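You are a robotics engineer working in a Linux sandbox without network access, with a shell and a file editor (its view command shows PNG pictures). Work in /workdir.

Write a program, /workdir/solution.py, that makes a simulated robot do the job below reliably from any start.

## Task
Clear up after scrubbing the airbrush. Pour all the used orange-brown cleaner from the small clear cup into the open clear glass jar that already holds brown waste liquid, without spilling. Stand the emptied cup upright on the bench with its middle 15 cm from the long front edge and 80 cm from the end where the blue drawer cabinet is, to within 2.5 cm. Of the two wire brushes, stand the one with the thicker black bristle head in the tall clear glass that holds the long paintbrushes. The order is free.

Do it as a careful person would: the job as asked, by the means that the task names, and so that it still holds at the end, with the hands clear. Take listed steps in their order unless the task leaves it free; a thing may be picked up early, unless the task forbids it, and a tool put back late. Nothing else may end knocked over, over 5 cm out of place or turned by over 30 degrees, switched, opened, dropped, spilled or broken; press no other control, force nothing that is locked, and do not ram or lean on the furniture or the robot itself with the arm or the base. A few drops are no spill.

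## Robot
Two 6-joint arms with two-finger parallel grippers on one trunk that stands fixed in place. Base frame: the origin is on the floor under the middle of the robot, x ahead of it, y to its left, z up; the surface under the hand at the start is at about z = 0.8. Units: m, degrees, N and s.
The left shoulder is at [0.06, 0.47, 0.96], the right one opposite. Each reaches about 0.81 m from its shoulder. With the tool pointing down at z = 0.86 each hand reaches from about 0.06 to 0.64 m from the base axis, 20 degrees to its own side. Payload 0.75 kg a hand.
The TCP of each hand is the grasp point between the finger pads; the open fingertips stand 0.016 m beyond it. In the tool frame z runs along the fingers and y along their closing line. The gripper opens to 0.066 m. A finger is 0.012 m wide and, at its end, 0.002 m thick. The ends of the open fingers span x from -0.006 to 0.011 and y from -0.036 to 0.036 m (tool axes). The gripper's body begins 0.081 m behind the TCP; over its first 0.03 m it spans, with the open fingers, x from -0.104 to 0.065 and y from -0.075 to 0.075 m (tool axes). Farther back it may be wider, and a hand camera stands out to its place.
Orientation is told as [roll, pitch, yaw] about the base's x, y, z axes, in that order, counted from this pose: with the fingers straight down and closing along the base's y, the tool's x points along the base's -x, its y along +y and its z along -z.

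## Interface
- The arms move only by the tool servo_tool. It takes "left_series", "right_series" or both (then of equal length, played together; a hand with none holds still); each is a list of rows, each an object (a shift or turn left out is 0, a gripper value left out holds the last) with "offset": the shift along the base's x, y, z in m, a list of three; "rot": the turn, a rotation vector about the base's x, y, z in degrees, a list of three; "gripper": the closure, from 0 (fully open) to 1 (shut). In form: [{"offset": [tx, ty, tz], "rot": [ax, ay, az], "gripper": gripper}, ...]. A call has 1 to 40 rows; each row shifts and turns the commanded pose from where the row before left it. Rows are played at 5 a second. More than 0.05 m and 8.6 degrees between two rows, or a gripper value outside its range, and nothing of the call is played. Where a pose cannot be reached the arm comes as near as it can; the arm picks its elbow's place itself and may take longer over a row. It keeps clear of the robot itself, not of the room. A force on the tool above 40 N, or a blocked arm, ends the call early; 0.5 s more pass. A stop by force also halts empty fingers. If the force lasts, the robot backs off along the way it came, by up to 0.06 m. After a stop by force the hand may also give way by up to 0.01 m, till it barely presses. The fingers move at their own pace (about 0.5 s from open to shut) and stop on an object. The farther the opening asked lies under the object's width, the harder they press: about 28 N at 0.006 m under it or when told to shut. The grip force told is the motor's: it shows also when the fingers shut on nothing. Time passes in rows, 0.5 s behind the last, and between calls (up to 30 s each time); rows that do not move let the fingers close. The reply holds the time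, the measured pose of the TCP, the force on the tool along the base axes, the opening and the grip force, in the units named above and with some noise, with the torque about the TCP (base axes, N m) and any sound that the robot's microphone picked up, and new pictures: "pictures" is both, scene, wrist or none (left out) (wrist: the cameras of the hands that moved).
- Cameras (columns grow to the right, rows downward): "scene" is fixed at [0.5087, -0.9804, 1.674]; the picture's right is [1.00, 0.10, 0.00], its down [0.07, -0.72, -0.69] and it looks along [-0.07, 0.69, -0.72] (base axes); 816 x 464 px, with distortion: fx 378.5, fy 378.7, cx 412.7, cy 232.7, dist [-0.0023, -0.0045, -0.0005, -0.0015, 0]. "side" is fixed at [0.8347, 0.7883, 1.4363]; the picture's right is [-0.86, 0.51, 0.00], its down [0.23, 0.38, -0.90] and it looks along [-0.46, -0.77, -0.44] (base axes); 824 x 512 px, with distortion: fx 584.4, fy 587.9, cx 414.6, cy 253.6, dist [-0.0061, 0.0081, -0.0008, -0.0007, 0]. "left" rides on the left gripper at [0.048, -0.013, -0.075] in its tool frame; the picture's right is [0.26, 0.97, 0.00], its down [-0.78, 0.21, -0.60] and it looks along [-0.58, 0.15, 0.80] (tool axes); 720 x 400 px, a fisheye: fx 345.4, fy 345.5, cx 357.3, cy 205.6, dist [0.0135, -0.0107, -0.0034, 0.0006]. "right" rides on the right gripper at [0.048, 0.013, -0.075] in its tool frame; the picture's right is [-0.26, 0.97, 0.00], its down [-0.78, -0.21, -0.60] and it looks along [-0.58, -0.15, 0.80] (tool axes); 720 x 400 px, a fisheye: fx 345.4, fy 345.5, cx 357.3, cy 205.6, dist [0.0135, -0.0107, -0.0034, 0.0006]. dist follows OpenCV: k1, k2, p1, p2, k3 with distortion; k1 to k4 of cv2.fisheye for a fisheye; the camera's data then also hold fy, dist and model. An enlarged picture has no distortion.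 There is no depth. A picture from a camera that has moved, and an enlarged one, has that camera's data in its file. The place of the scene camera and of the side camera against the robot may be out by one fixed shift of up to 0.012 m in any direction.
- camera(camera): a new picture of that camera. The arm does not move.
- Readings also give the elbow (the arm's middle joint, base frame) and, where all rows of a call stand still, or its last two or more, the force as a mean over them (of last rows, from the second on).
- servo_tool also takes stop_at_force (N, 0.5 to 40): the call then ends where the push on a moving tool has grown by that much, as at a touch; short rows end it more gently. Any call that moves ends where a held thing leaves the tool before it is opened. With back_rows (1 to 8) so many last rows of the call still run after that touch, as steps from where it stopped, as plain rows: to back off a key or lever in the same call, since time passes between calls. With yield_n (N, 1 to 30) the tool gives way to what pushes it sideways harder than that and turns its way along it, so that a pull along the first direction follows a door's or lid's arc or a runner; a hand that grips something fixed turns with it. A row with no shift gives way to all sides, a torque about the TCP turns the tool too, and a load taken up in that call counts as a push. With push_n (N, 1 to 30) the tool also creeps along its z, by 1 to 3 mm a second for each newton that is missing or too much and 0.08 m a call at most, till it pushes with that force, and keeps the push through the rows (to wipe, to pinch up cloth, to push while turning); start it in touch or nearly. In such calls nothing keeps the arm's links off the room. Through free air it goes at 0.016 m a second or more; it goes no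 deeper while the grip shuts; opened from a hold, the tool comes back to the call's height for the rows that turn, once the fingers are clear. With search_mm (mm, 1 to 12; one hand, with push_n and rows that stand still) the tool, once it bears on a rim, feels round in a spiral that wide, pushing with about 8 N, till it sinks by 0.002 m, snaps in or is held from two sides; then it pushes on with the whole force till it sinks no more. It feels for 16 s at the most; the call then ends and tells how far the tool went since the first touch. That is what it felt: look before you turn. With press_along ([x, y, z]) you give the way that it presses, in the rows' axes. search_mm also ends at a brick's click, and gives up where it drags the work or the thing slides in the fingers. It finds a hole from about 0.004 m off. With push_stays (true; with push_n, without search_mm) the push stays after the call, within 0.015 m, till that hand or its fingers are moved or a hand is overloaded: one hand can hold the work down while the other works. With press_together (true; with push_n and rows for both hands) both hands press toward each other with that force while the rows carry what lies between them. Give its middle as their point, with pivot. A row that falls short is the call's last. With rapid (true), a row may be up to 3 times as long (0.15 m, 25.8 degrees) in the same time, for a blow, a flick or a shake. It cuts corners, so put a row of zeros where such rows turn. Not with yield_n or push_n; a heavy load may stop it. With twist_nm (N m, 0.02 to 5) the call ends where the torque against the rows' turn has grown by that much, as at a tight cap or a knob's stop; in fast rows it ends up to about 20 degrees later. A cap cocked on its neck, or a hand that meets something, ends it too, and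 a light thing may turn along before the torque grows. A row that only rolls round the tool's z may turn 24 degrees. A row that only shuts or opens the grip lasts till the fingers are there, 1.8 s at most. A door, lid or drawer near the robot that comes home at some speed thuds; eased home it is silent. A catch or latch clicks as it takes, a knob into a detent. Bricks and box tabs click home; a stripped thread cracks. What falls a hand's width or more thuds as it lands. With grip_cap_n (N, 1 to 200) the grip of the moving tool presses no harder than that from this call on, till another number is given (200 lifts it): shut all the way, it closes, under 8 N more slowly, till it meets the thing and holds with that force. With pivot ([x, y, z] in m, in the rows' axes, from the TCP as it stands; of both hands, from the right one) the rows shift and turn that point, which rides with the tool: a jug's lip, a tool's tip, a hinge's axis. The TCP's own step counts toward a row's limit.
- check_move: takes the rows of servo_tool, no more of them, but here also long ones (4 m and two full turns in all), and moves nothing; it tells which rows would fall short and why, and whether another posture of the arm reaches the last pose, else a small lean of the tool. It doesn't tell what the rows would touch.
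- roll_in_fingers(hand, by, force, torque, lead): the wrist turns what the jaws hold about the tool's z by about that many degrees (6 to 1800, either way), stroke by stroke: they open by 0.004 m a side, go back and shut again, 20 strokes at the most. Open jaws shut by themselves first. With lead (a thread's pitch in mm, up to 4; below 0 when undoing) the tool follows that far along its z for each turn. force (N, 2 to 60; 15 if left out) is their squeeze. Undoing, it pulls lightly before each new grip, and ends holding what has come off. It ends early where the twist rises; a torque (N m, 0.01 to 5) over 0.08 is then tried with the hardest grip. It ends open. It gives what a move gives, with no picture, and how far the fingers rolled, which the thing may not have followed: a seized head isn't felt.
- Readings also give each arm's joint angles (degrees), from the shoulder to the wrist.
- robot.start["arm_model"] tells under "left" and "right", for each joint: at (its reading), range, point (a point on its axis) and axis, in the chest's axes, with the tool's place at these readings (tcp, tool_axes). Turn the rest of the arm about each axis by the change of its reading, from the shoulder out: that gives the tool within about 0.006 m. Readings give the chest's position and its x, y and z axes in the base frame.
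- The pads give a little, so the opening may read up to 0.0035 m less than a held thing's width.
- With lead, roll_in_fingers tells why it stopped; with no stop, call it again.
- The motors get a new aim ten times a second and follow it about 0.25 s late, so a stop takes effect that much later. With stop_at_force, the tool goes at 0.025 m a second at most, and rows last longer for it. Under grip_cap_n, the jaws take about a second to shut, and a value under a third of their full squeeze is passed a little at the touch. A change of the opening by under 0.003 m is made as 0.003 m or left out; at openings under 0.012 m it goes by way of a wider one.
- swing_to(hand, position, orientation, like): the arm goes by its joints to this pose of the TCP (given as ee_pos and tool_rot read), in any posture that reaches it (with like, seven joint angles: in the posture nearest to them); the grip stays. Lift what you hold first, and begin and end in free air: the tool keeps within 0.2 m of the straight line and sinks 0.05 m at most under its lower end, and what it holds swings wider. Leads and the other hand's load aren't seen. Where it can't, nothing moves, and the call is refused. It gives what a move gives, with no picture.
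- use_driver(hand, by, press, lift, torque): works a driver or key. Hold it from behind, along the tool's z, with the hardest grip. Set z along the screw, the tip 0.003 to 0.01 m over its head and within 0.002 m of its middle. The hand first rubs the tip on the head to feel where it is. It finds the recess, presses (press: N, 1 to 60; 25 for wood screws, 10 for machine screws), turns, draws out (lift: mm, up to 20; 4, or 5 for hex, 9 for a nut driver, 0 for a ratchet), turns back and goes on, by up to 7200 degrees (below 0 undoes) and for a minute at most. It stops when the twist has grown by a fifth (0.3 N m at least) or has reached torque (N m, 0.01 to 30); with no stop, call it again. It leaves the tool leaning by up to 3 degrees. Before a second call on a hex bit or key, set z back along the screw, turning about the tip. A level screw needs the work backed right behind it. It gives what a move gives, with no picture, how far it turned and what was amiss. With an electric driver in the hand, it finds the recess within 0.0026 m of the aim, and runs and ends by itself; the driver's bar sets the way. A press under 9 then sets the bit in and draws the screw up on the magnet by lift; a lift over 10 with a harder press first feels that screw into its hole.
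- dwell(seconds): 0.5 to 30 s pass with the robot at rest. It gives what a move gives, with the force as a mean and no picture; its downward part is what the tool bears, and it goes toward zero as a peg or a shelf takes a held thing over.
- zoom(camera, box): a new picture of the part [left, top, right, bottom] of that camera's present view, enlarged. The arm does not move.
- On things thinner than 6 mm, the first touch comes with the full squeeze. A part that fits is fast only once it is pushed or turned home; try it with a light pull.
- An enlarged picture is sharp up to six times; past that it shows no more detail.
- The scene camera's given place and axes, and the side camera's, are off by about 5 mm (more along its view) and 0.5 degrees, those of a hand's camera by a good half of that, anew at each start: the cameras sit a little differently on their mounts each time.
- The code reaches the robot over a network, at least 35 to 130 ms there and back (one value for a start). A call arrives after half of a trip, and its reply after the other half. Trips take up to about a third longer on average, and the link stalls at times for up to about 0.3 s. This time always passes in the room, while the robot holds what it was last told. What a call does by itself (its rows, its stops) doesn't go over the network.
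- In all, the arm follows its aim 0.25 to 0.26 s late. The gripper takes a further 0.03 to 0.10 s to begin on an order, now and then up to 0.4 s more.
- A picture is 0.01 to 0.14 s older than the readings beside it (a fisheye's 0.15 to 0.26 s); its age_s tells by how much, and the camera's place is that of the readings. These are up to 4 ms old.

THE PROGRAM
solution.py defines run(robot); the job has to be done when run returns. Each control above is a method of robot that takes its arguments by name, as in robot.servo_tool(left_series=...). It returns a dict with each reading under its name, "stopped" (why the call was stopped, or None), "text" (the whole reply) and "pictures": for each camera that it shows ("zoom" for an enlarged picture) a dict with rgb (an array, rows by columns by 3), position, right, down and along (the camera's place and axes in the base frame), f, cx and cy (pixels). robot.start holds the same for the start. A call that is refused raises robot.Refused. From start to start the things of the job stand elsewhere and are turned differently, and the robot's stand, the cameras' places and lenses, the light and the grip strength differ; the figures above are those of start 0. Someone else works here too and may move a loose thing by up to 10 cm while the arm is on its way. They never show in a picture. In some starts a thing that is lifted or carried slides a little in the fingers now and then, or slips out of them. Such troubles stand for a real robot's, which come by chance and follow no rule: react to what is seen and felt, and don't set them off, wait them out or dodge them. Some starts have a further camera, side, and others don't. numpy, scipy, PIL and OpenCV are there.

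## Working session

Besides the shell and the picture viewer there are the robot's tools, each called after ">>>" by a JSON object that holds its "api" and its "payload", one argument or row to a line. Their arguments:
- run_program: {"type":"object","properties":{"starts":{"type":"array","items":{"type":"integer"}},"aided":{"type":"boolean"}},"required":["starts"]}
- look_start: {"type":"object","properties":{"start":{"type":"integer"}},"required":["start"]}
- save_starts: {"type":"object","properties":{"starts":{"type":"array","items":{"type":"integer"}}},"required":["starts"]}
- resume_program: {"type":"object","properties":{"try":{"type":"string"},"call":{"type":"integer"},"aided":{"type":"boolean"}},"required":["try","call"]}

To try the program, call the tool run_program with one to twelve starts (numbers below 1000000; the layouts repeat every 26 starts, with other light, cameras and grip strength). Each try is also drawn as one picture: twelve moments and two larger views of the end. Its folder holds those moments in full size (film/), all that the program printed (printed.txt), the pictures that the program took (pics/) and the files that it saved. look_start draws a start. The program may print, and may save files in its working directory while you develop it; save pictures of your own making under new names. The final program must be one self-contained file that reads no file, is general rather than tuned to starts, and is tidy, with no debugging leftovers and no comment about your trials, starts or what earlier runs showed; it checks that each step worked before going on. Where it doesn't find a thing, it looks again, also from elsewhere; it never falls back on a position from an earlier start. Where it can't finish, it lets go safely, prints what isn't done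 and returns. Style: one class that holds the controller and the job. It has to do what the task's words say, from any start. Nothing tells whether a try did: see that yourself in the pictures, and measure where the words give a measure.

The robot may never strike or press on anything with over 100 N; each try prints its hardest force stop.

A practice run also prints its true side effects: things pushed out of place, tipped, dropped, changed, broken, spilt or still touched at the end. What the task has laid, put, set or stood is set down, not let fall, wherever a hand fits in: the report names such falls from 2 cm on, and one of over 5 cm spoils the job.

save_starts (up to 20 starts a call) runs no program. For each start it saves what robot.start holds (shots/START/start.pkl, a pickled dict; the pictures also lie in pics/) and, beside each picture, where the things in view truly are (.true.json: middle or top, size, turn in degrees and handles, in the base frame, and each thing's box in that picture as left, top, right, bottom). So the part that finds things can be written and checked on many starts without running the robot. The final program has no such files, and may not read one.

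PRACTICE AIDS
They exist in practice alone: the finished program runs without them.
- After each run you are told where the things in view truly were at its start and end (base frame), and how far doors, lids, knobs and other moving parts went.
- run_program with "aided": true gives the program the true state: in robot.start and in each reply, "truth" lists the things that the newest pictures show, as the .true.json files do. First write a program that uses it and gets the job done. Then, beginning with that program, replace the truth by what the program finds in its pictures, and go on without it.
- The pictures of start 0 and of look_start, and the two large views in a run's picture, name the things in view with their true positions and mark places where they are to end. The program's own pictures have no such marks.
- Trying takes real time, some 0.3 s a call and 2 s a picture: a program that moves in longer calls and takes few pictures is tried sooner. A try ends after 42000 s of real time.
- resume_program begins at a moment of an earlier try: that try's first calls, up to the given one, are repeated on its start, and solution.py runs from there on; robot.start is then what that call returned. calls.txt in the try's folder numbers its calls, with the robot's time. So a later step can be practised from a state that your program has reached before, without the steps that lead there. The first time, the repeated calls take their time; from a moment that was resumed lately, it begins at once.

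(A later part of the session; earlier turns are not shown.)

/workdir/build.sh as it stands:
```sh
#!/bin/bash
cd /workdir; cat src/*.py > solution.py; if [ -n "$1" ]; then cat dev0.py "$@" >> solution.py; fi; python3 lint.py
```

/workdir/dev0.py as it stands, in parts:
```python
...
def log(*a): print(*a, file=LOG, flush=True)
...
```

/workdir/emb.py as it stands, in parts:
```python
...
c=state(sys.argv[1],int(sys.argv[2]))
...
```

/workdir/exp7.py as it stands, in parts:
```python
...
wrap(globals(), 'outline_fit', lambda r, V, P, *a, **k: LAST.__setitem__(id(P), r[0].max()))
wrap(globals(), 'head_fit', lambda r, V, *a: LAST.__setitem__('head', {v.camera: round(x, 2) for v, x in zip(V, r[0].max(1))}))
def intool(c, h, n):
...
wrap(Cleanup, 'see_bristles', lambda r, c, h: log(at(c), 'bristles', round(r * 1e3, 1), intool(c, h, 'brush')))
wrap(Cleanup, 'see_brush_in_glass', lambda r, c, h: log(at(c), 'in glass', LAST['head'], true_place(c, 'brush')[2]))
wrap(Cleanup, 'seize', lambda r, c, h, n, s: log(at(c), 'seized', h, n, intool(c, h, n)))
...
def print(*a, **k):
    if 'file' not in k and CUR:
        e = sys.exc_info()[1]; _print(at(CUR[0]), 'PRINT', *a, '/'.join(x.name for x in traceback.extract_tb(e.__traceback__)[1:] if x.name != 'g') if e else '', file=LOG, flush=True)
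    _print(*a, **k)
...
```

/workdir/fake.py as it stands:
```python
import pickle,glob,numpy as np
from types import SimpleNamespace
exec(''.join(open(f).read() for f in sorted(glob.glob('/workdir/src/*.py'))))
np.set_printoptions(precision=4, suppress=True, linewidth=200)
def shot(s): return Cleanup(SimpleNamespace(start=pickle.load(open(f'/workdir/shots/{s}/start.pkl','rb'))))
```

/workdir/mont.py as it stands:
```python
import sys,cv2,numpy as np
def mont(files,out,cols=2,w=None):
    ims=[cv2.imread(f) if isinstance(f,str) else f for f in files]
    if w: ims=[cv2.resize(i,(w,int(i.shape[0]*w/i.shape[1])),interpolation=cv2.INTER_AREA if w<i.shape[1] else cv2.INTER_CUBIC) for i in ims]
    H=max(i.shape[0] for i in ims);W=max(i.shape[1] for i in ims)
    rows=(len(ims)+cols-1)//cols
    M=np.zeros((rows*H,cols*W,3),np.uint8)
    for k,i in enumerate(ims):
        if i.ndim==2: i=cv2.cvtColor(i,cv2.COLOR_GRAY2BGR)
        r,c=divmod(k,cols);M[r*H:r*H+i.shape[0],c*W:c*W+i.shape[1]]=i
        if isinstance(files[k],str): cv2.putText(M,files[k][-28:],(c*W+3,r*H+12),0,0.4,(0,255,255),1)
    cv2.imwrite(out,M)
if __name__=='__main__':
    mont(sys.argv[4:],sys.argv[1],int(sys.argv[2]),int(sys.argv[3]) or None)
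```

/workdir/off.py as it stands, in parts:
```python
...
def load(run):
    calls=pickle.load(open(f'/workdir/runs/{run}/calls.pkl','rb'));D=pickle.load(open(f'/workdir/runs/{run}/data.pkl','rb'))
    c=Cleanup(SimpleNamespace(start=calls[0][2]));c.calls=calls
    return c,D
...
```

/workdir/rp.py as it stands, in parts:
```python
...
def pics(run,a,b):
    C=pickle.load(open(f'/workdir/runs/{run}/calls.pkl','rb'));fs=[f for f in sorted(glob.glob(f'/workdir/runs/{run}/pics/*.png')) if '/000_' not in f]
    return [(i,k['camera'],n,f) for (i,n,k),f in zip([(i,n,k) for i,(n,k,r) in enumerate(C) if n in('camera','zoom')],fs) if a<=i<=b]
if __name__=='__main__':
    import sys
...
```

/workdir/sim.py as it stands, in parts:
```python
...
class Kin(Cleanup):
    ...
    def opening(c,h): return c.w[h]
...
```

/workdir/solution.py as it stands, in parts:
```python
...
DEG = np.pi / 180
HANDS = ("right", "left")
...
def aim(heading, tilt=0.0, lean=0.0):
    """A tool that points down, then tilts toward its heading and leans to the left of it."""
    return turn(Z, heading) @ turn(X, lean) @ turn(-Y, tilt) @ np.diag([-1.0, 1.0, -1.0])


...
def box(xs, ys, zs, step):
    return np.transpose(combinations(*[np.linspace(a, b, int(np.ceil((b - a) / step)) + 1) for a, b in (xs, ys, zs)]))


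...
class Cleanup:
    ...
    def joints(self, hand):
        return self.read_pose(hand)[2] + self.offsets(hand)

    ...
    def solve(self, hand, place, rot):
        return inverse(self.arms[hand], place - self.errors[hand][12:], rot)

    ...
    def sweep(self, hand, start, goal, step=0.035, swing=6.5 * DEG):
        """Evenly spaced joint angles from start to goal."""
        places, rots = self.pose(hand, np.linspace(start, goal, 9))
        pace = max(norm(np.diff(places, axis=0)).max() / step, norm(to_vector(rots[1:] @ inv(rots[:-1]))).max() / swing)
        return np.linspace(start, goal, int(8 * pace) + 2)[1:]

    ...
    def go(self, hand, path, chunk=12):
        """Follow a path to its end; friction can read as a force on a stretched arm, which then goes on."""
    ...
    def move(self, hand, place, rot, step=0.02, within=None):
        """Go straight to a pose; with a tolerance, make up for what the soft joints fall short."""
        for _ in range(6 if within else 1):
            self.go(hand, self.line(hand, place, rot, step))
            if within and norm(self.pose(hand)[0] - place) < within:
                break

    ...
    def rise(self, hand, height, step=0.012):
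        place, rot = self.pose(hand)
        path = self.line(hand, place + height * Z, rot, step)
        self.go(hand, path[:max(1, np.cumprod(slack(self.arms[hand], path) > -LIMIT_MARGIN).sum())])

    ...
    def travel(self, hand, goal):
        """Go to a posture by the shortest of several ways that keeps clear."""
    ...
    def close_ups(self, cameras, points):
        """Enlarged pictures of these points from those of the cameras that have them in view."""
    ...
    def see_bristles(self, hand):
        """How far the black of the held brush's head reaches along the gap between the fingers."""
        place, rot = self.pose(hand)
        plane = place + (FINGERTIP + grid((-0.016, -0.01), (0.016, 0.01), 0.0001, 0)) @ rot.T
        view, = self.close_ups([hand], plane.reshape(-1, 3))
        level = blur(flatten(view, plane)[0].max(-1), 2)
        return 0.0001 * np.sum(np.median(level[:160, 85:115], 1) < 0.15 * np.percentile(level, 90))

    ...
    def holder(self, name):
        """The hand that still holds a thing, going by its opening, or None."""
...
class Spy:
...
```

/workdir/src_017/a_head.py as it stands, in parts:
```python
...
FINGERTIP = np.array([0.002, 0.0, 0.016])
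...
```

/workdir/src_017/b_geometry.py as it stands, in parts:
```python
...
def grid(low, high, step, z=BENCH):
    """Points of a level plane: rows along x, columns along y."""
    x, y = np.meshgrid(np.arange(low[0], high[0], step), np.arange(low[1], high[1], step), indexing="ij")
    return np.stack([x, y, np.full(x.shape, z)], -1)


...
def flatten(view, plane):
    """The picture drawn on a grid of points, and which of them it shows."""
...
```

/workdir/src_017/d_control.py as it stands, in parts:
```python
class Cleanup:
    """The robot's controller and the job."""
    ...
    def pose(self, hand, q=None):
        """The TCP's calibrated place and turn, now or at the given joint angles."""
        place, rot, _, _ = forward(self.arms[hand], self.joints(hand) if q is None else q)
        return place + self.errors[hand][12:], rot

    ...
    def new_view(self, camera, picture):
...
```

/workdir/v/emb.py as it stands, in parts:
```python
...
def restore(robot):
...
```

>>> {"api": "run_program", "payload": {
  "starts": [73,75,77,82,96,102]
}}

```text
start 73: the program ran to its end; ended at 485 s after 281 calls; force stops 0; side effects: none; picture: runs/018_start73/film.png
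truly, at the start (base frame, m): small plastic cup middle [0.667, -0.102, 0.816], turned -90.0 degrees; waste jar middle [0.441, -0.333, 0.847], turned 163.0 degrees; front bench strip top [0.38, -0.1, 0.8], turned -90.0 degrees; big cleaning brush middle [0.412, 0.0, 0.804], turned -90.0 degrees; tall glass middle [0.369, 0.073, 0.875], turned -81.0 degrees; art brush middle [0.378, 0.054, 0.926], turned -63.0 degrees; art brush middle [0.381, 0.089, 0.924], turned 13.0 degrees; art brush middle [0.39, 0.079, 0.926], turned 17.0 degrees; art brush middle [0.388, 0.062, 0.926], turned -31.0 degrees
truly, at the end (base frame, m): small plastic cup middle [0.667, -0.102, 0.816], turned -90.0 degrees; waste jar middle [0.441, -0.333, 0.847], turned 163.0 degrees; front bench strip top [0.38, -0.1, 0.8], turned -90.0 degrees; big cleaning brush middle [0.369, 0.075, 0.855], turned -158.0 degrees; tall glass middle [0.369, 0.073, 0.875], turned -81.0 degrees; art brush middle [0.378, 0.054, 0.926], turned -63.0 degrees; art brush middle [0.381, 0.089, 0.924], turned 13.0 degrees; art brush middle [0.39, 0.079, 0.926], turned 17.0 degrees; art brush middle [0.387, 0.062, 0.926], turned -32.0 degrees; airbrush handle middle [0.607, -0.026, 0.806], turned -6.0 degrees; waste jar cap middle [0.58, -0.44, 0.806], turned -90.0 degrees; air valve middle [0.636, 0.019, 0.806], turned 51.0 degrees
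truly, parts that move: pliers handle turns from 0 (shut) to 28 (open) degrees: -0 at the start, -0 to -0 on the way, -0 at the end; turntable plate turns from 0 (shut) to 360 (open) degrees: 0 at the start, 0 to 0 on the way, 0 at the end; regulator knob turns from 0 (shut) to 280 (open) degrees: 0 at the start, 0 to 0 on the way, 0 at the end; spray trigger slides from 0 (shut) to 3 (open) mm: -0 at the start, -0 to -0 on the way, -0 at the end; soft side of the wash bottle slides from 0 (shut) to 5 (open) mm: -0 at the start, -0 to -0 on the way, -0 at the end
Trouble: the brush is no longer where it was.
Trouble: the glass is no longer where it was.
                       ~~~~~~~~~~~~^^^^^^^
  File "solution.py", line 1532, in attempt
    step()
    ~~~~^^
  File "solution.py", line 1392, in stand_brush
    if not self.see_brush_in_glass():
           ~~~~~~~~~~~~~~~~~~~~~~~^^
  File "solution.py", line 1605, in g
    if after: after(r, *a, **k)
              ~~~~~^^^^^^^^^^^^
TypeError: <lambda>() missing 1 required positional argument: 'h'

start 75: the program ran to its end; ended at 748 s after 454 calls; force stops 0; side effects: none; picture: runs/018_start75/film.png
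truly, at the start (base frame, m): small plastic cup middle [0.667, -0.102, 0.816], turned -90.0 degrees; waste jar middle [0.468, -0.225, 0.847], turned -91.0 degrees; front bench strip top [0.38, -0.1, 0.8], turned -90.0 degrees; big cleaning brush middle [0.412, 0.0, 0.804], turned -90.0 degrees; tall glass middle [0.427, 0.171, 0.875], turned -121.0 degrees; art brush middle [0.422, 0.151, 0.926], turned -103.0 degrees; art brush middle [0.434, 0.15, 0.926], turned -72.0 degrees; art brush middle [0.447, 0.162, 0.926], turned -24.0 degrees; art brush middle [0.447, 0.175, 0.924], turned -27.0 degrees
truly, at the end (base frame, m): small plastic cup middle [0.667, -0.102, 0.816], turned -90.0 degrees; waste jar middle [0.468, -0.225, 0.847], turned -91.0 degrees; front bench strip top [0.38, -0.1, 0.8], turned -90.0 degrees; big cleaning brush middle [0.429, 0.17, 0.856], turned 94.0 degrees; tall glass middle [0.427, 0.171, 0.875], turned -121.0 degrees; art brush middle [0.428, 0.188, 0.923], turned 82.0 degrees; art brush middle [0.434, 0.15, 0.926], turned -71.0 degrees; art brush middle [0.447, 0.162, 0.926], turned -24.0 degrees; art brush middle [0.447, 0.175, 0.924], turned -27.0 degrees; waste jar cap middle [0.58, -0.44, 0.806], turned -90.0 degrees; airbrush handle middle [0.607, -0.026, 0.806], turned -6.0 degrees; air valve middle [0.636, 0.019, 0.806], turned 51.0 degrees; needle case middle [0.684, 0.094, 0.808], turned 69.0 degrees; chuck nut middle [0.664, 0.025, 0.804], turned 179.0 degrees
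truly, parts that move: pliers handle turns from 0 (shut) to 28 (open) degrees: -0 at the start, -0 to -0 on the way, -0 at the end; turntable plate turns from 0 (shut) to 360 (open) degrees: 0 at the start, 0 to 0 on the way, 0 at the end; spray trigger slides from 0 (shut) to 3 (open) mm: -0 at the start, -0 to -0 on the way, -0 at the end; regulator knob turns from 0 (shut) to 280 (open) degrees: 0 at the start, 0 to 0 on the way, 0 at the end; compressor power key slides from 0 (shut) to 2 (open) mm: -0 at the start, -0 to -0 on the way, -0 at the end
Trouble: the brush is no longer where it was.
Trouble: the glass is no longer where it was.
Trouble: the left arm stopped in row 11 (left hand): the held thing left the tool; the commanded pose is now the measured one.
                       ~~~~~~~~~~~~^^^^^^^
  File "solution.py", line 1532, in attempt
    step()
    ~~~~^^
  File "solution.py", line 1392, in stand_brush
    if not self.see_brush_in_glass():
           ~~~~~~~~~~~~~~~~~~~~~~~^^
  File "solution.py", line 1605, in g
    if after: after(r, *a, **k)
              ~~~~~^^^^^^^^^^^^
TypeError: <lambda>() missing 1 required positional argument: 'h'

start 77: the program ran to its end; ended at 470 s after 276 calls; force stops 0; side effects: none; picture: runs/018_start77/film.png
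truly, at the start (base frame, m): small plastic cup middle [0.667, -0.102, 0.816], turned -90.0 degrees; waste jar middle [0.485, -0.257, 0.847], turned -168.0 degrees; front bench strip top [0.38, -0.1, 0.8], turned -90.0 degrees; big cleaning brush middle [0.412, 0.0, 0.804], turned -90.0 degrees; tall glass middle [0.43, 0.187, 0.875], turned 152.0 degrees; art brush middle [0.41, 0.179, 0.926], turned -159.0 degrees; art brush middle [0.409, 0.191, 0.926], turned 170.0 degrees; art brush middle [0.422, 0.166, 0.926], turned -111.0 degrees; art brush middle [0.435, 0.168, 0.924], turned -114.0 degrees
truly, at the end (base frame, m): small plastic cup middle [0.667, -0.102, 0.816], turned -90.0 degrees; waste jar middle [0.485, -0.257, 0.847], turned -168.0 degrees; front bench strip top [0.38, -0.1, 0.8], turned -90.0 degrees; big cleaning brush middle [0.434, 0.188, 0.855], turned -143.0 degrees; tall glass middle [0.43, 0.187, 0.875], turned 152.0 degrees; art brush middle [0.435, 0.168, 0.924], turned -114.0 degrees; art brush middle [0.422, 0.166, 0.926], turned -110.0 degrees; art brush middle [0.41, 0.179, 0.926], turned -159.0 degrees; art brush middle [0.409, 0.191, 0.926], turned 170.0 degrees; needle case middle [0.684, 0.095, 0.808], turned 69.0 degrees; air valve middle [0.636, 0.019, 0.806], turned 51.0 degrees; airbrush handle middle [0.607, -0.026, 0.806], turned -6.0 degrees; chuck nut middle [0.664, 0.025, 0.804], turned 179.0 degrees; green paint jar cap middle [0.797, 0.136, 0.872], turned -15.0 degrees; spring guide middle [0.656, 0.003, 0.805], turned 9.0 degrees; needle guide middle [0.679, 0.011, 0.803], turned -174.0 degrees
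truly, parts that move: pliers handle turns from 0 (shut) to 28 (open) degrees: -0 at the start, -0 to -0 on the way, -0 at the end; turntable plate turns from 0 (shut) to 360 (open) degrees: 0 at the start, 0 to 0 on the way, 0 at the end; spray trigger slides from 0 (shut) to 3 (open) mm: -0 at the start, -0 to -0 on the way, -0 at the end; regulator knob turns from 0 (shut) to 280 (open) degrees: 0 at the start, 0 to 0 on the way, 0 at the end; compressor power key slides from 0 (shut) to 2 (open) mm: -0 at the start, -0 to -0 on the way, -0 at the end
Trouble: the brush is no longer where it was.
Trouble: the glass is no longer where it was.
                       ~~~~~~~~~~~~^^^^^^^
  File "solution.py", line 1532, in attempt
    step()
    ~~~~^^
  File "solution.py", line 1392, in stand_brush
    if not self.see_brush_in_glass():
           ~~~~~~~~~~~~~~~~~~~~~~~^^
  File "solution.py", line 1605, in g
    if after: after(r, *a, **k)
              ~~~~~^^^^^^^^^^^^
TypeError: <lambda>() missing 1 required positional argument: 'h'

start 82: the program ran to its end; ended at 469 s after 277 calls; force stops 0; side effects: none; picture: runs/018_start82/film.png
truly, at the start (base frame, m): small plastic cup middle [0.617, -0.102, 0.816], turned -90.0 degrees; waste jar middle [0.436, -0.242, 0.847], turned -148.0 degrees; front bench strip top [0.33, -0.1, 0.8], turned -90.0 degrees; big cleaning brush middle [0.362, 0.0, 0.804], turned -90.0 degrees; tall glass middle [0.433, 0.252, 0.875], turned 72.0 degrees; art brush middle [0.415, 0.244, 0.924], turned 166.0 degrees; art brush middle [0.411, 0.256, 0.926], turned 169.0 degrees; art brush middle [0.422, 0.27, 0.926], turned 121.0 degrees; art brush middle [0.433, 0.273, 0.926], turned 90.0 degrees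; airbrush handle middle [0.557, -0.026, 0.806], turned -6.0 degrees; small cleaning brush middle [0.574, -0.167, 0.803], turned -51.0 degrees
truly, at the end (base frame, m): small plastic cup middle [0.617, -0.102, 0.816], turned -90.0 degrees; waste jar middle [0.436, -0.242, 0.847], turned -148.0 degrees; front bench strip top [0.33, -0.1, 0.8], turned -90.0 degrees; big cleaning brush middle [0.435, 0.252, 0.856], turned 122.0 degrees; tall glass middle [0.433, 0.252, 0.875], turned 72.0 degrees; art brush middle [0.433, 0.273, 0.926], turned 90.0 degrees; art brush middle [0.422, 0.27, 0.926], turned 120.0 degrees; art brush middle [0.411, 0.255, 0.926], turned 172.0 degrees; art brush middle [0.415, 0.244, 0.924], turned 166.0 degrees; spray trigger middle [0.625, 0.5, 0.897], slid to -0.0 (shut 0.0, open 0.003); whole airbrush middle [0.615, 0.5, 0.877], turned -90.0 degrees; air hose middle [0.595, 0.497, 0.813]; blue paint bottle cap middle [0.765, 0.245, 0.865], turned -90.0 degrees; regulator knob middle [0.791, 0.45, 0.984], turned to 0.0 degrees (shut 0.0, open 280.0); needle case middle [0.634, 0.094, 0.808], turned 69.0 degrees; green paint jar cap middle [0.747, 0.136, 0.872], turned -15.0 degrees
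truly, parts that move: pliers handle turns from 0 (shut) to 28 (open) degrees: -0 at the start, -0 to -0 on the way, -0 at the end; soft side of the wash bottle slides from 0 (shut) to 5 (open) mm: -0 at the start, -0 to -0 on the way, -0 at the end; turntable plate turns from 0 (shut) to 360 (open) degrees: 0 at the start, 0 to 0 on the way, 0 at the end; regulator knob turns from 0 (shut) to 280 (open) degrees: 0 at the start, 0 to 0 on the way, 0 at the end; spray trigger slides from 0 (shut) to 3 (open) mm: -0 at the start, -0 to -0 on the way, -0 at the end; drain lever turns from 0 (shut) to 90 (open) degrees: -0 at the start, -0 to -0 on the way, -0 at the end; compressor power key slides from 0 (shut) to 2 (open) mm: -0 at the start, -0 to -0 on the way, -0 at the end
Trouble: the brush is no longer where it was.
Trouble: the glass is no longer where it was.
                       ~~~~~~~~~~~~^^^^^^^
  File "solution.py", line 1532, in attempt
    step()
    ~~~~^^
  File "solution.py", line 1392, in stand_brush
    if not self.see_brush_in_glass():
           ~~~~~~~~~~~~~~~~~~~~~~~^^
  File "solution.py", line 1605, in g
    if after: after(r, *a, **k)
              ~~~~~^^^^^^^^^^^^
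TypeError: <lambda>() missing 1 required positional argument: 'h'

start 96: the program ran to its end; ended at 610 s after 376 calls; force stops 0; side effects: cleaner cup is still touched; picture: runs/018_start96/film.png
truly, at the start (base frame, m): small plastic cup middle [0.667, -0.102, 0.816], turned -90.0 degrees; waste jar middle [0.513, -0.326, 0.847], turned -143.0 degrees; front bench strip top [0.38, -0.1, 0.8], turned -90.0 degrees; big cleaning brush middle [0.412, 0.0, 0.804], turned -90.0 degrees; tall glass middle [0.507, 0.148, 0.875], turned 133.0 degrees; art brush middle [0.485, 0.147, 0.926], turned -177.0 degrees; art brush middle [0.493, 0.131, 0.926], turned -129.0 degrees; art brush middle [0.489, 0.158, 0.926], turned 151.0 degrees; art brush middle [0.506, 0.128, 0.924], turned -133.0 degrees
truly, at the end (base frame, m): small plastic cup middle [0.666, -0.099, 0.964], turned -112.0 degrees; waste jar middle [0.513, -0.326, 0.847], turned -143.0 degrees; front bench strip top [0.38, -0.1, 0.8], turned -90.0 degrees; big cleaning brush middle [0.321, 0.413, 0.804], turned -10.0 degrees; tall glass middle [0.507, 0.148, 0.875], turned 133.0 degrees; paper towel middle [0.675, -0.082, 0.803], its own corners [[0.55, 0.056, 0.8], [0.547, -0.198, 0.8], [0.799, -0.227, 0.8], [0.794, 0.04, 0.833]], 100% lying open; airbrush body middle [0.656, -0.047, 0.808], turned 101.0 degrees; cleaner bottle cap middle [0.846, -0.164, 0.962], turned -90.0 degrees; small cleaning brush middle [0.624, -0.167, 0.803], turned -51.0 degrees; blue paintbrush middle [0.689, -0.186, 0.803], turned -58.0 degrees; airbrush handle middle [0.607, -0.026, 0.806], turned -6.0 degrees; airbrush needle middle [0.72, -0.031, 0.801], turned 4.0 degrees; spring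 guide middle [0.656, 0.002, 0.805], turned 9.0 degrees; needle spring middle [0.692, 0.003, 0.803], turned 8.0 degrees; nozzle head middle [0.703, 0.002, 0.804], turned -169.0 degrees; packing nut middle [0.711, -0.002, 0.802], turned -90.0 degrees
truly, parts that move: pliers handle turns from 0 (shut) to 28 (open) degrees: -0 at the start, -0 to -0 on the way, -0 at the end; turntable plate turns from 0 (shut) to 360 (open) degrees: 0 at the start, 0 to 0 on the way, 0 at the end; regulator knob turns from 0 (shut) to 280 (open) degrees: 0 at the start, 0 to 0 on the way, 0 at the end; spray trigger slides from 0 (shut) to 3 (open) mm: -0 at the start, -0 to -0 on the way, -0 at the end; soft side of the wash bottle slides from 0 (shut) to 5 (open) mm: -0 at the start, -0 to -0 on the way, -0 at the end
Trouble: the brush is no longer where it was.
Trouble: the glass is no longer where it was.
Trouble: neither hand can get into the glass.
Trouble: neither hand can get into the glass.
Trouble: neither hand can get into the glass.
Trouble: neither hand can get into the glass.
Trouble: the cup is no longer where it was.
Trouble: the jar is no longer where it was.
Trouble: there is no clear way to carry the cup.
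Trouble: the right arm cannot reach that far.
Trouble: the right arm cannot reach that far.
Trouble: there is no clear way to carry the cup.
Trouble: there is no clear way to carry the cup.
Trouble: there is no clear way to carry the cup.
Trouble: there is no clear way to carry the cup.
Trouble: there is no clear way to carry the cup.
Trouble: there is no clear way to carry the cup.
Trouble: there is no clear way to carry the cup.
Not done: standing the brush in the glass; emptying the cup; standing the cup at its place; clearing the hands.

start 102: the program ran to its end; ended at 644 s after 386 calls; force stops 0; side effects: none; picture: runs/018_start102/film.png
truly, at the start (base frame, m): small plastic cup middle [0.667, -0.102, 0.816], turned -90.0 degrees; waste jar middle [0.394, -0.239, 0.847], turned -20.0 degrees; front bench strip top [0.38, -0.1, 0.8], turned -90.0 degrees; big cleaning brush middle [0.412, 0.0, 0.804], turned -90.0 degrees; tall glass middle [0.428, 0.139, 0.875], turned 22.0 degrees; art brush middle [0.41, 0.147, 0.924], turned 116.0 degrees; art brush middle [0.417, 0.158, 0.926], turned 120.0 degrees; art brush middle [0.435, 0.16, 0.926], turned 72.0 degrees; art brush middle [0.444, 0.152, 0.926], turned 40.0 degrees
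truly, at the end (base frame, m): small plastic cup middle [0.667, -0.102, 0.816], turned -90.0 degrees; waste jar middle [0.394, -0.239, 0.847], turned -20.0 degrees; front bench strip top [0.38, -0.1, 0.8], turned -90.0 degrees; big cleaning brush middle [0.43, 0.135, 0.855], turned -39.0 degrees; tall glass middle [0.428, 0.139, 0.875], turned 22.0 degrees; art brush middle [0.41, 0.147, 0.924], turned 116.0 degrees; art brush middle [0.417, 0.158, 0.926], turned 120.0 degrees; art brush middle [0.435, 0.16, 0.926], turned 72.0 degrees; art brush middle [0.444, 0.153, 0.926], turned 41.0 degrees; airbrush handle middle [0.607, -0.026, 0.806], turned -6.0 degrees; air valve middle [0.636, 0.019, 0.806], turned 51.0 degrees; spring guide middle [0.656, 0.003, 0.805], turned 9.0 degrees; chuck nut middle [0.664, 0.025, 0.804], turned 179.0 degrees; needle case middle [0.684, 0.095, 0.808], turned 69.0 degrees; airbrush body middle [0.656, -0.047, 0.808], turned 101.0 degrees; needle guide middle [0.679, 0.011, 0.803], turned -174.0 degrees
truly, parts that move: pliers handle turns from 0 (shut) to 28 (open) degrees: -0 at the start, -0 to -0 on the way, -0 at the end; turntable plate turns from 0 (shut) to 360 (open) degrees: 0 at the start, 0 to 0 on the way, 0 at the end; spray trigger slides from 0 (shut) to 3 (open) mm: -0 at the start, -0 to -0 on the way, -0 at the end; regulator knob turns from 0 (shut) to 280 (open) degrees: 0 at the start, 0 to 0 on the way, 0 at the end; soft side of the wash bottle slides from 0 (shut) to 5 (open) mm: -0 at the start, -0 to -0 on the way, -0 at the end
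Trouble: the brush is no longer where it was.
Trouble: the glass is no longer where it was.
Trouble: the right arm stopped in row 11 (right hand): the held thing left the tool; the commanded pose is now the measured one.
                       ~~~~~~~~~~~~^^^^^^^
  File "solution.py", line 1532, in attempt
    step()
    ~~~~^^
  File "solution.py", line 1392, in stand_brush
    if not self.see_brush_in_glass():
           ~~~~~~~~~~~~~~~~~~~~~~~^^
  File "solution.py", line 1605, in g
    if after: after(r, *a, **k)
              ~~~~~^^^^^^^^^^^^
TypeError: <lambda>() missing 1 required positional argument: 'h'
```

```bash
cd /workdir && sed -i "s/lambda r, c, h: log(at(c), 'in glass', LAST\['head'\], true_place(c, 'brush')\[2\])/lambda r, c: log(at(c), 'in glass', r, LAST['head'])/; s/{v.camera: round(x, 2) for/{v.camera[:2]: round(float(x), 2) for/" exp7.py; cat > lg.sh <<'E'
#!/bin/bash
# lg.sh RUN [pattern] : short log
grep -v "^  err" /workdir/runs/$1/log.txt | sed 's/\. / /g;s/\.\]/]/g;s/  */ /g;s/\[ /[/g' | grep -E "${2:-.}" | cut -c1-${W:-170}
E
chmod +x lg.sh; ./lg.sh 018_start96 'glass|sides|PRINT|SHIFT|seized|STOP'; for s in 75 102; do echo; ./lg.sh 018_start$s 'sides|PRINT|SHIFT|seized|STOP|TEXT|bristles|release|examine brush None'; done
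```

```text
[60 t91] likely glass 17 [502 149] 0.45 | 17 [797 -408] 0.37 | 17 [576 -441] 0.27 | 17 [652 344] 0.25 | 17 [208 -466] 0.24
[63 t91] examine glass None [502 149] -> [502 150] : sc [502 150] 0.55 | ri [504 154] 0.43 | le [504 148] 0.61
 sides [144 150 156 162 174 180 186 192 222 228 234 240 252 258 264 270]
[72 t91] examine glass None [502 150] -> [503 149] : sc [502 150] 0.56 | ri [504 154] 0.44 | le [504 146] 0.61
[78 t91] SHIFT brush [45 33]
[92 t178] PRINT Trouble: the brush is no longer where it was stand_brush/fetch_brush/take_brush/confirm
[97 t185] examine glass None [502 150] -> [502 151] : sc [502 151] 0.59 | ri [503 155] 0.33
[159 t282] seized right brush w 0.0074
[199 t351] seized left brush w 0.0078
[199 t351] SHIFT glass [-39 49]
[204 t354] examine glass left [463 199] -> None : sc [465 195] 0.20 | ri [450 185] 0.27
[204 t354] PRINT Trouble: the glass is no longer where it was stand_brush/insert_brush/confirm
[240 t422] likely glass 7 [502 148] 0.46 | 7 [448 177] 0.24 | 7 [560 135] 0.20 | 7 [556 170] 0.23 | 7 [463 193] 0.20
[242 t422] examine glass None [502 148] -> [501 151] : sc [502 150] 0.56 | ri [502 155] 0.45
 sides [84 90 96 102 138 144 150 156 162 168 174 180 186 192 198 228 234 240 258 264 270]
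[244 t422] PRINT Trouble: neither hand can get into the glass stand_brush/fetch_brush/inserter/choose
[248 t430] examine glass None [501 151] -> [501 151] : sc [502 150] 0.56 | ri [501 153] 0.46
[250 t430] PRINT Trouble: neither hand can get into the glass stand_brush/fetch_brush/inserter/choose
[254 t435] examine glass None [501 151] -> [501 150] : sc [501 150] 0.57 | ri [502 153] 0.46
[256 t435] PRINT Trouble: neither hand can get into the glass stand_brush/fetch_brush/inserter/choose
[260 t440] examine glass None [501 151] -> [501 151] : sc [502 150] 0.56 | ri [501 152] 0.45
[262 t440] PRINT Trouble: neither hand can get into the glass stand_brush/fetch_brush/inserter/choose
[266 t440] SHIFT cup [-27 -91]
[288 t472] PRINT Trouble: the cup is no longer where it was empty_cup/take_cup/confirm
[353 t568] seized right cup w 0.0352
[354 t568] SHIFT jar [-14 38]
[359 t572] PRINT Trouble: the jar is no longer where it was empty_cup/confirm
[362 t580] PRINT Trouble: there is no clear way to carry the cup review/find/look_round/park/carry
[364 t584] PRINT Trouble: the right arm cannot reach that far review/find/look_round/rise/go
[366 t588] PRINT Trouble: the right arm cannot reach that far review/find/look_round/rise/go
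[366 t588] PRINT Trouble: there is no clear way to carry the cup stand_cup/set_cup_down/carry
[368 t593] PRINT Trouble: there is no clear way to carry the cup stand_cup/set_cup_down/carry
[370 t597] PRINT Trouble: there is no clear way to carry the cup stand_cup/set_cup_down/carry
[372 t602] PRINT Trouble: there is no clear way to carry the cup stand_cup/set_cup_down/carry
[372 t602] PRINT Trouble: there is no clear way to carry the cup clear_hands/put_down/set_cup_down/carry
[374 t606] PRINT Trouble: there is no clear way to carry the cup clear_hands/put_down/set_cup_down/carry
[376 t610] PRINT Trouble: there is no clear way to carry the cup clear_hands/put_down/set_cup_down/carry
[376 t610] PRINT Not done: standing the brush in the glass; emptying the cup; standing the cup at its place; clearing the hands 

 sides [-18 -12 -6 0 6 12 18 246 252 258 264 282 288 294 330 336]
[69 t91] examine brush None [441 -3] -> None : sc [428 -4] 0.46 | ri [441 0] 0.76 | le [453 -1] 0.48
[88 t184] examine brush None [441 -3] -> [441 -3] : sc [428 -4] 0.46 | ri [441 0] 0.76 | le [453 -1] 0.48 | ri [441 -5] 0.77 | ri [442 -3] 0.75 | ri [441 -4] 0.81
[97 t184] examine brush None [441 -3] -> [441 1] : sc [428 -5] 0.46 | ri [441 1] 0.75 | le [452 2] 0.40
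[97 t184] SHIFT brush [-37 -18]
[110 t203] PRINT Trouble: the brush is no longer where it was stand_brush/fetch_brush/take_brush/confirm
[168 t285] examine brush None [442 -3] -> None : sc [428 -4] 0.46 | ri [443 -0] 0.75 | le [452 -0] 0.43
[187 t317] examine brush None [442 -3] -> [442 -4] : sc [428 -4] 0.46 | ri [443 -0] 0.75 | le [452 -0] 0.43 | ri [441 -4] 0.75 | ri [442 -4] 0.77 | ri [442 -4] 0.78
[210 t349] bristles 16.0 w 0.0076
[211 t351] seized right brush w 0.0076
[223 t379] release right w 0.0076
[257 t428] bristles 7.0 w 0.008
[258 t431] seized left brush w 0.008
[258 t431] SHIFT glass [-8 -97]
[263 t433] PRINT Trouble: the glass is no longer where it was stand_brush/insert_brush/confirm
 STOP call 293 stopped in row 11 (left hand): the held thing left the tool; the commanded pose is now the measured one
 TEXT call 293 heard: thud
[293 t496] PRINT Trouble: the left arm stopped in row 11 (left hand): the held thing left the tool; the commanded pose is now the measured one review/find/look_round/park
 sides [-18 -12 -6 0 6 12 18 24 72 78 84 90 288 294 300 324 330 336]
[363 t608] examine brush None [437 381] -> [439 381] : sc [437 383] 0.67 | ri [446 386] 0.55 | le [438 380] 0.77
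[387 t648] bristles 16.0 w 0.0072
[388 t650] seized left brush w 0.0072
[392 t658] release left w 0.0072
[419 t692] bristles 6.4 w 0.0076
[420 t694] seized left brush w 0.0076
[436 t718] bristles 5.2 w 0.0072
[441 t724] bristles 5.1 w 0.0072
[446 t734] release left w 0.0072

 sides [30 36 42 48 66 72 78 120 126 132 138 144 150 156 162 168 174]
[69 t94] examine brush None [448 -3] -> [449 -1] : sc [448 -5] 0.79 | ri [450 1] 0.74 | le [446 7] 0.51
[78 t94] examine brush None [449 -1] -> [449 -1] : sc [448 -5] 0.80 | ri [450 -0] 0.74 | le [446 8] 0.51
[78 t94] SHIFT brush [-10 -69]
[92 t181] PRINT Trouble: the brush is no longer where it was stand_brush/fetch_brush/take_brush/confirm
[135 t246] examine brush None [448 -3] -> [448 -3] : sc [449 -7] 0.80 | ri [447 -2] 0.74 | le [453 1] 0.51
[159 t284] bristles 16.0 w 0.0076
[160 t286] seized right brush w 0.0076
[170 t311] release right w 0.0076
[197 t347] bristles 7.1 w 0.0076
[198 t350] seized right brush w 0.0076
[198 t350] SHIFT glass [58 16]
[203 t352] PRINT Trouble: the glass is no longer where it was stand_brush/insert_brush/confirm
 sides [36 42 48 54 72 78 120 126 132 144 150 156]
 STOP call 248 stopped in row 11 (right hand): the held thing left the tool; the commanded pose is now the measured one
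 TEXT call 248 heard: thud
[248 t433] PRINT Trouble: the right arm stopped in row 11 (right hand): the held thing left the tool; the commanded pose is now the measured one stand_brush/insert_brush/
[289 t494] examine brush None [582 -381] -> [582 -381] : sc [583 -381] 0.72 | ri [580 -380] 0.67 | le [583 -382] 0.77
[312 t529] bristles 15.0 w 0.0076
[313 t531] seized right brush w 0.0076
[319 t547] release right w 0.0076
[352 t596] bristles 6.3 w 0.0076
[353 t598] seized left brush w 0.0076
[366 t613] bristles 8.4 w 0.0076
[371 t619] bristles 7.9 w 0.0076
[378 t630] release left w 0.0072
```

```bash
cd /workdir && cat > t38.py <<'E'
import pickle,cv2,numpy as np
from rp import pics
from mont import mont
ims=[]
for r,h,a,b in (('018_start75','left',255,294),('018_start102','right',195,249),('018_start96','left',196,266)):
    C=pickle.load(open(f'runs/{r}/calls.pkl','rb'))
    print(r,' '.join(f"{i}:{C[i][2][h+'_width']*1e3:.1f}/{C[i][2][h+'_finger_force']:.0f}" for i in range(a,b+1) if C[i][0]=='servo_tool' and h+'_series' in C[i][1]))
    for i in range(b-3,b):
        if C[i][0]=='servo_tool': print('  ',i,C[i][2][h+'_ee_pos'],C[i][2][h+'_tool_rot'],C[i][2]['time'])
    P=[p for p in pics(r,a,b) if p[1]==h and p[2]=='camera'][:5]
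    for p in P:
        im=cv2.imread(p[3])[130:290,280:440];im=cv2.resize(im,(300,300),interpolation=cv2.INTER_CUBIC);cv2.putText(im,f'{r} {p[0]}',(2,12),0,.45,(0,255,0),1);ims.append(im)
    ims+=[im*0]*(5-len(P))
mont(ims,'v/a.png',5)
E
python3 t38.py
```

```text
018_start75 255:17.9/0 256:8.0/12 258:8.0/13 268:8.0/13 269:8.0/13 270:7.6/13 271:7.6/13 272:7.6/12 284:7.6/12 285:7.6/12 286:7.6/12 289:7.6/12 292:7.6/12 293:0.0/20
   292 [0.3854, 0.2468, 1.1171] [8.3, 36.8, 173.4] 493.3
   293 [0.3636, 0.3991, 1.1208] [20.7, 12.5, -132.2] 496.4
018_start102 195:18.7/1 196:7.6/24 198:7.6/24 206:7.6/24 207:7.6/24 208:7.6/24 209:7.6/24 210:7.6/24 213:7.6/24 214:7.6/24 215:7.2/23 218:7.6/24 221:7.6/24 222:7.6/24 223:7.6/24 247:7.6/23 248:0.4/0
   247 [0.4049, -0.397, 1.1274] [4.4, -31.0, 35.0] 429.5
   248 [0.4762, -0.254, 1.1142] [36.8, -14.9, -22.1] 432.7
018_start96 196:18.1/0 197:7.8/10 199:7.8/11 209:7.8/10 210:7.8/11 211:7.8/10 212:7.8/11 213:7.8/10 226:7.8/10 227:7.8/10 230:7.8/10 231:7.8/10 234:7.8/11 235:7.8/10
```

View /workdir/v/a.png

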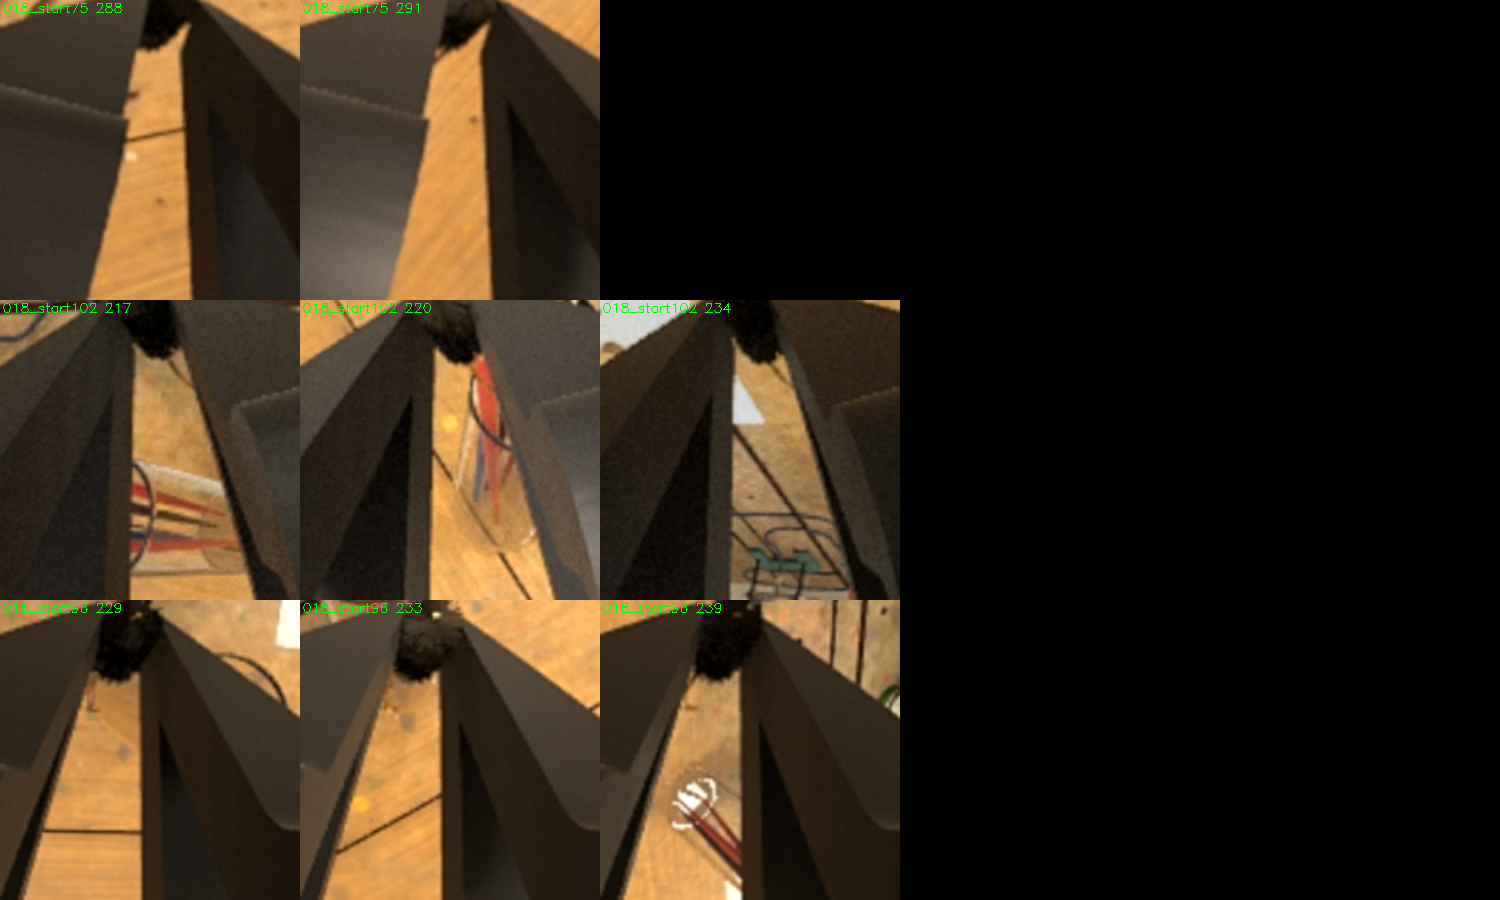

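```bash
cd /workdir && cat > tips.py <<'E'
# tips.py RUN hand a b ... : the hand's pictures drawn on the fingertip plane
import sys
from fake import *
from rp import pics
from mont import mont
def tips(r,h,a,b):
    C=pickle.load(open(f'runs/{r}/calls.pkl','rb'));c=Cleanup(SimpleNamespace(start=C[0][2]));ims=[]
    for i,cam,n,f in pics(r,a,b):
        c.reading=[x[2] for x in C[:i] if x[0] in('servo_tool','dwell')][-1]
        if cam!=h or c.opening(h)>.012: continue
        v=c.new_view(cam,{**list(C[i][2]['pictures'].values())[0],'rgb':cv2.imread(f)[...,::-1].copy()});v.free=None
        p,R=c.pose(h);im=flatten(v,p+(FINGERTIP+grid((-0.014,-0.01),(0.014,0.01),0.0001,0))@R.T)[0]
        im=(255*(im[...,::-1]/255)**.6).astype(np.uint8).copy();im[140,::4]=255;cv2.putText(im,f'{r[9:]} {i} t{c.reading["time"]:.0f}',(2,12),0,.45,(0,255,0),1);ims.append(im)
    return ims
if __name__=='__main__':
    A=sys.argv[1:];ims=[]
    for k in range(0,len(A),4):
        I=tips(A[k],A[k+1],int(A[k+2]),int(A[k+3]))[:8];ims+=I+[I[0]*0]*(8-len(I))
    mont(ims,'v/a.png',8)
E
python3 tips.py 018_start75 left 255 446 018_start102 right 195 249 018_start96 left 196 266 015_start47 left 140 400
```

```text
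(no output)
```

View /workdir/v/a.png

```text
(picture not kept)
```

```bash
cd /workdir
cat emb.py; cat > exp11.py <<'E'

def run(robot):
    spy = Spy(robot); c = restore(spy); h = c.holder('brush')
    def rep(tag):
        c.reading = spy.dwell(seconds=.5); p, R = c.pose(h); t = None
        for cam in ('scene', 'side', HANDS[1 - HANDS.index(h)]):
            if cam in c.first and c.close_ups([cam], p + box(*[(-.08, .08)] * 3, 1)):
                t = [x for x in spy.calls[-1][2].get('truth') or [] if x['name'] == 'big cleaning brush']
                if t: break
        log(tag, c.reading['time'], c.opening(h), t and (((t[0]['centre'] - p) @ R * 1e3).round(1), t[0]['tilt'], t[0]['yaw']), c.see_bristles(h))
    try:
        P = np.array([.42, -.25 if h == 'right' else .3, 1.0]); R0 = aim(180 * DEG, -45 * DEG) if 0 else aim(100 * DEG, -45 * DEG)
        c.rise(h, .1); c.travel(h, c.solve(h, P, R0)); c.move(h, P, R0, .01, .002); q0 = c.joints(h)
        rep('start')
        for k in range(3): c.reading = spy.dwell(seconds=30); rep('dwell')
        for k in range(8):
            q = q0 + np.radians([0, 0, 0, 30, -30, -150 * np.sign(q0[5])])
            c.go(h, c.sweep(h, c.joints(h), q)); c.go(h, c.sweep(h, c.joints(h), q0)); c.move(h, P, R0, .01, .002); rep('swing')
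    except Exception: log(traceback.format_exc()[-300:])
E
python3 emb.py 018_start102 198 exp11.py; tail -c 300 solution.py | head -3
```

```text
# python3 emb.py RUN CALL devfile : build solution.py with the controller's state at that call embedded
import sys,pickle,base64,zlib,subprocess,numpy as np
from rp import state
c=state(sys.argv[1],int(sys.argv[2]))
d={k:v for k,v in vars(c).items() if k in('arms','errors','tints','goal','places','missing','paintbrushes','handle')}
d['bare']=(c.bare[::4,::4]*1e3).clip(0,255).astype(np.uint8)
open('v/emb.py','w').write(f'''
import base64,zlib
def restore(robot):
    c=Cleanup(robot);d=pickle.loads(zlib.decompress(base64.b64decode({base64.b64encode(zlib.compress(pickle.dumps(d)))!r})))
    for k in('errors','tints'): d[k]={{**getattr(c,k),**d[k]}}
    for h in HANDS: d['arms'][h]=Record(**{{**vars(c.arms[h]),**vars(d['arms'][h])}})
    vars(c).update(d);c.plane=grid((0.12,-1.1),(0.82,0.8),.0015)[::4,::4];c.bare=c.bare/1e3
    for k in('scene','side','left','right'):
        try: c.errors.setdefault(k,np.zeros(15));c.tints.setdefault(k,1.);c.first[k]=c.picture(k)
        except robot.Refused: del c.errors[k]
    return c
''')
subprocess.run(['./build.sh','v/emb.py',*sys.argv[3:]])
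Trouble: the brush is no longer where it was.
ep('dwell')
        for k in range(8):
            q = q0 + np.radians([0, 0, 0, 30, -30, -150 * np.sign(q0[5])])
```

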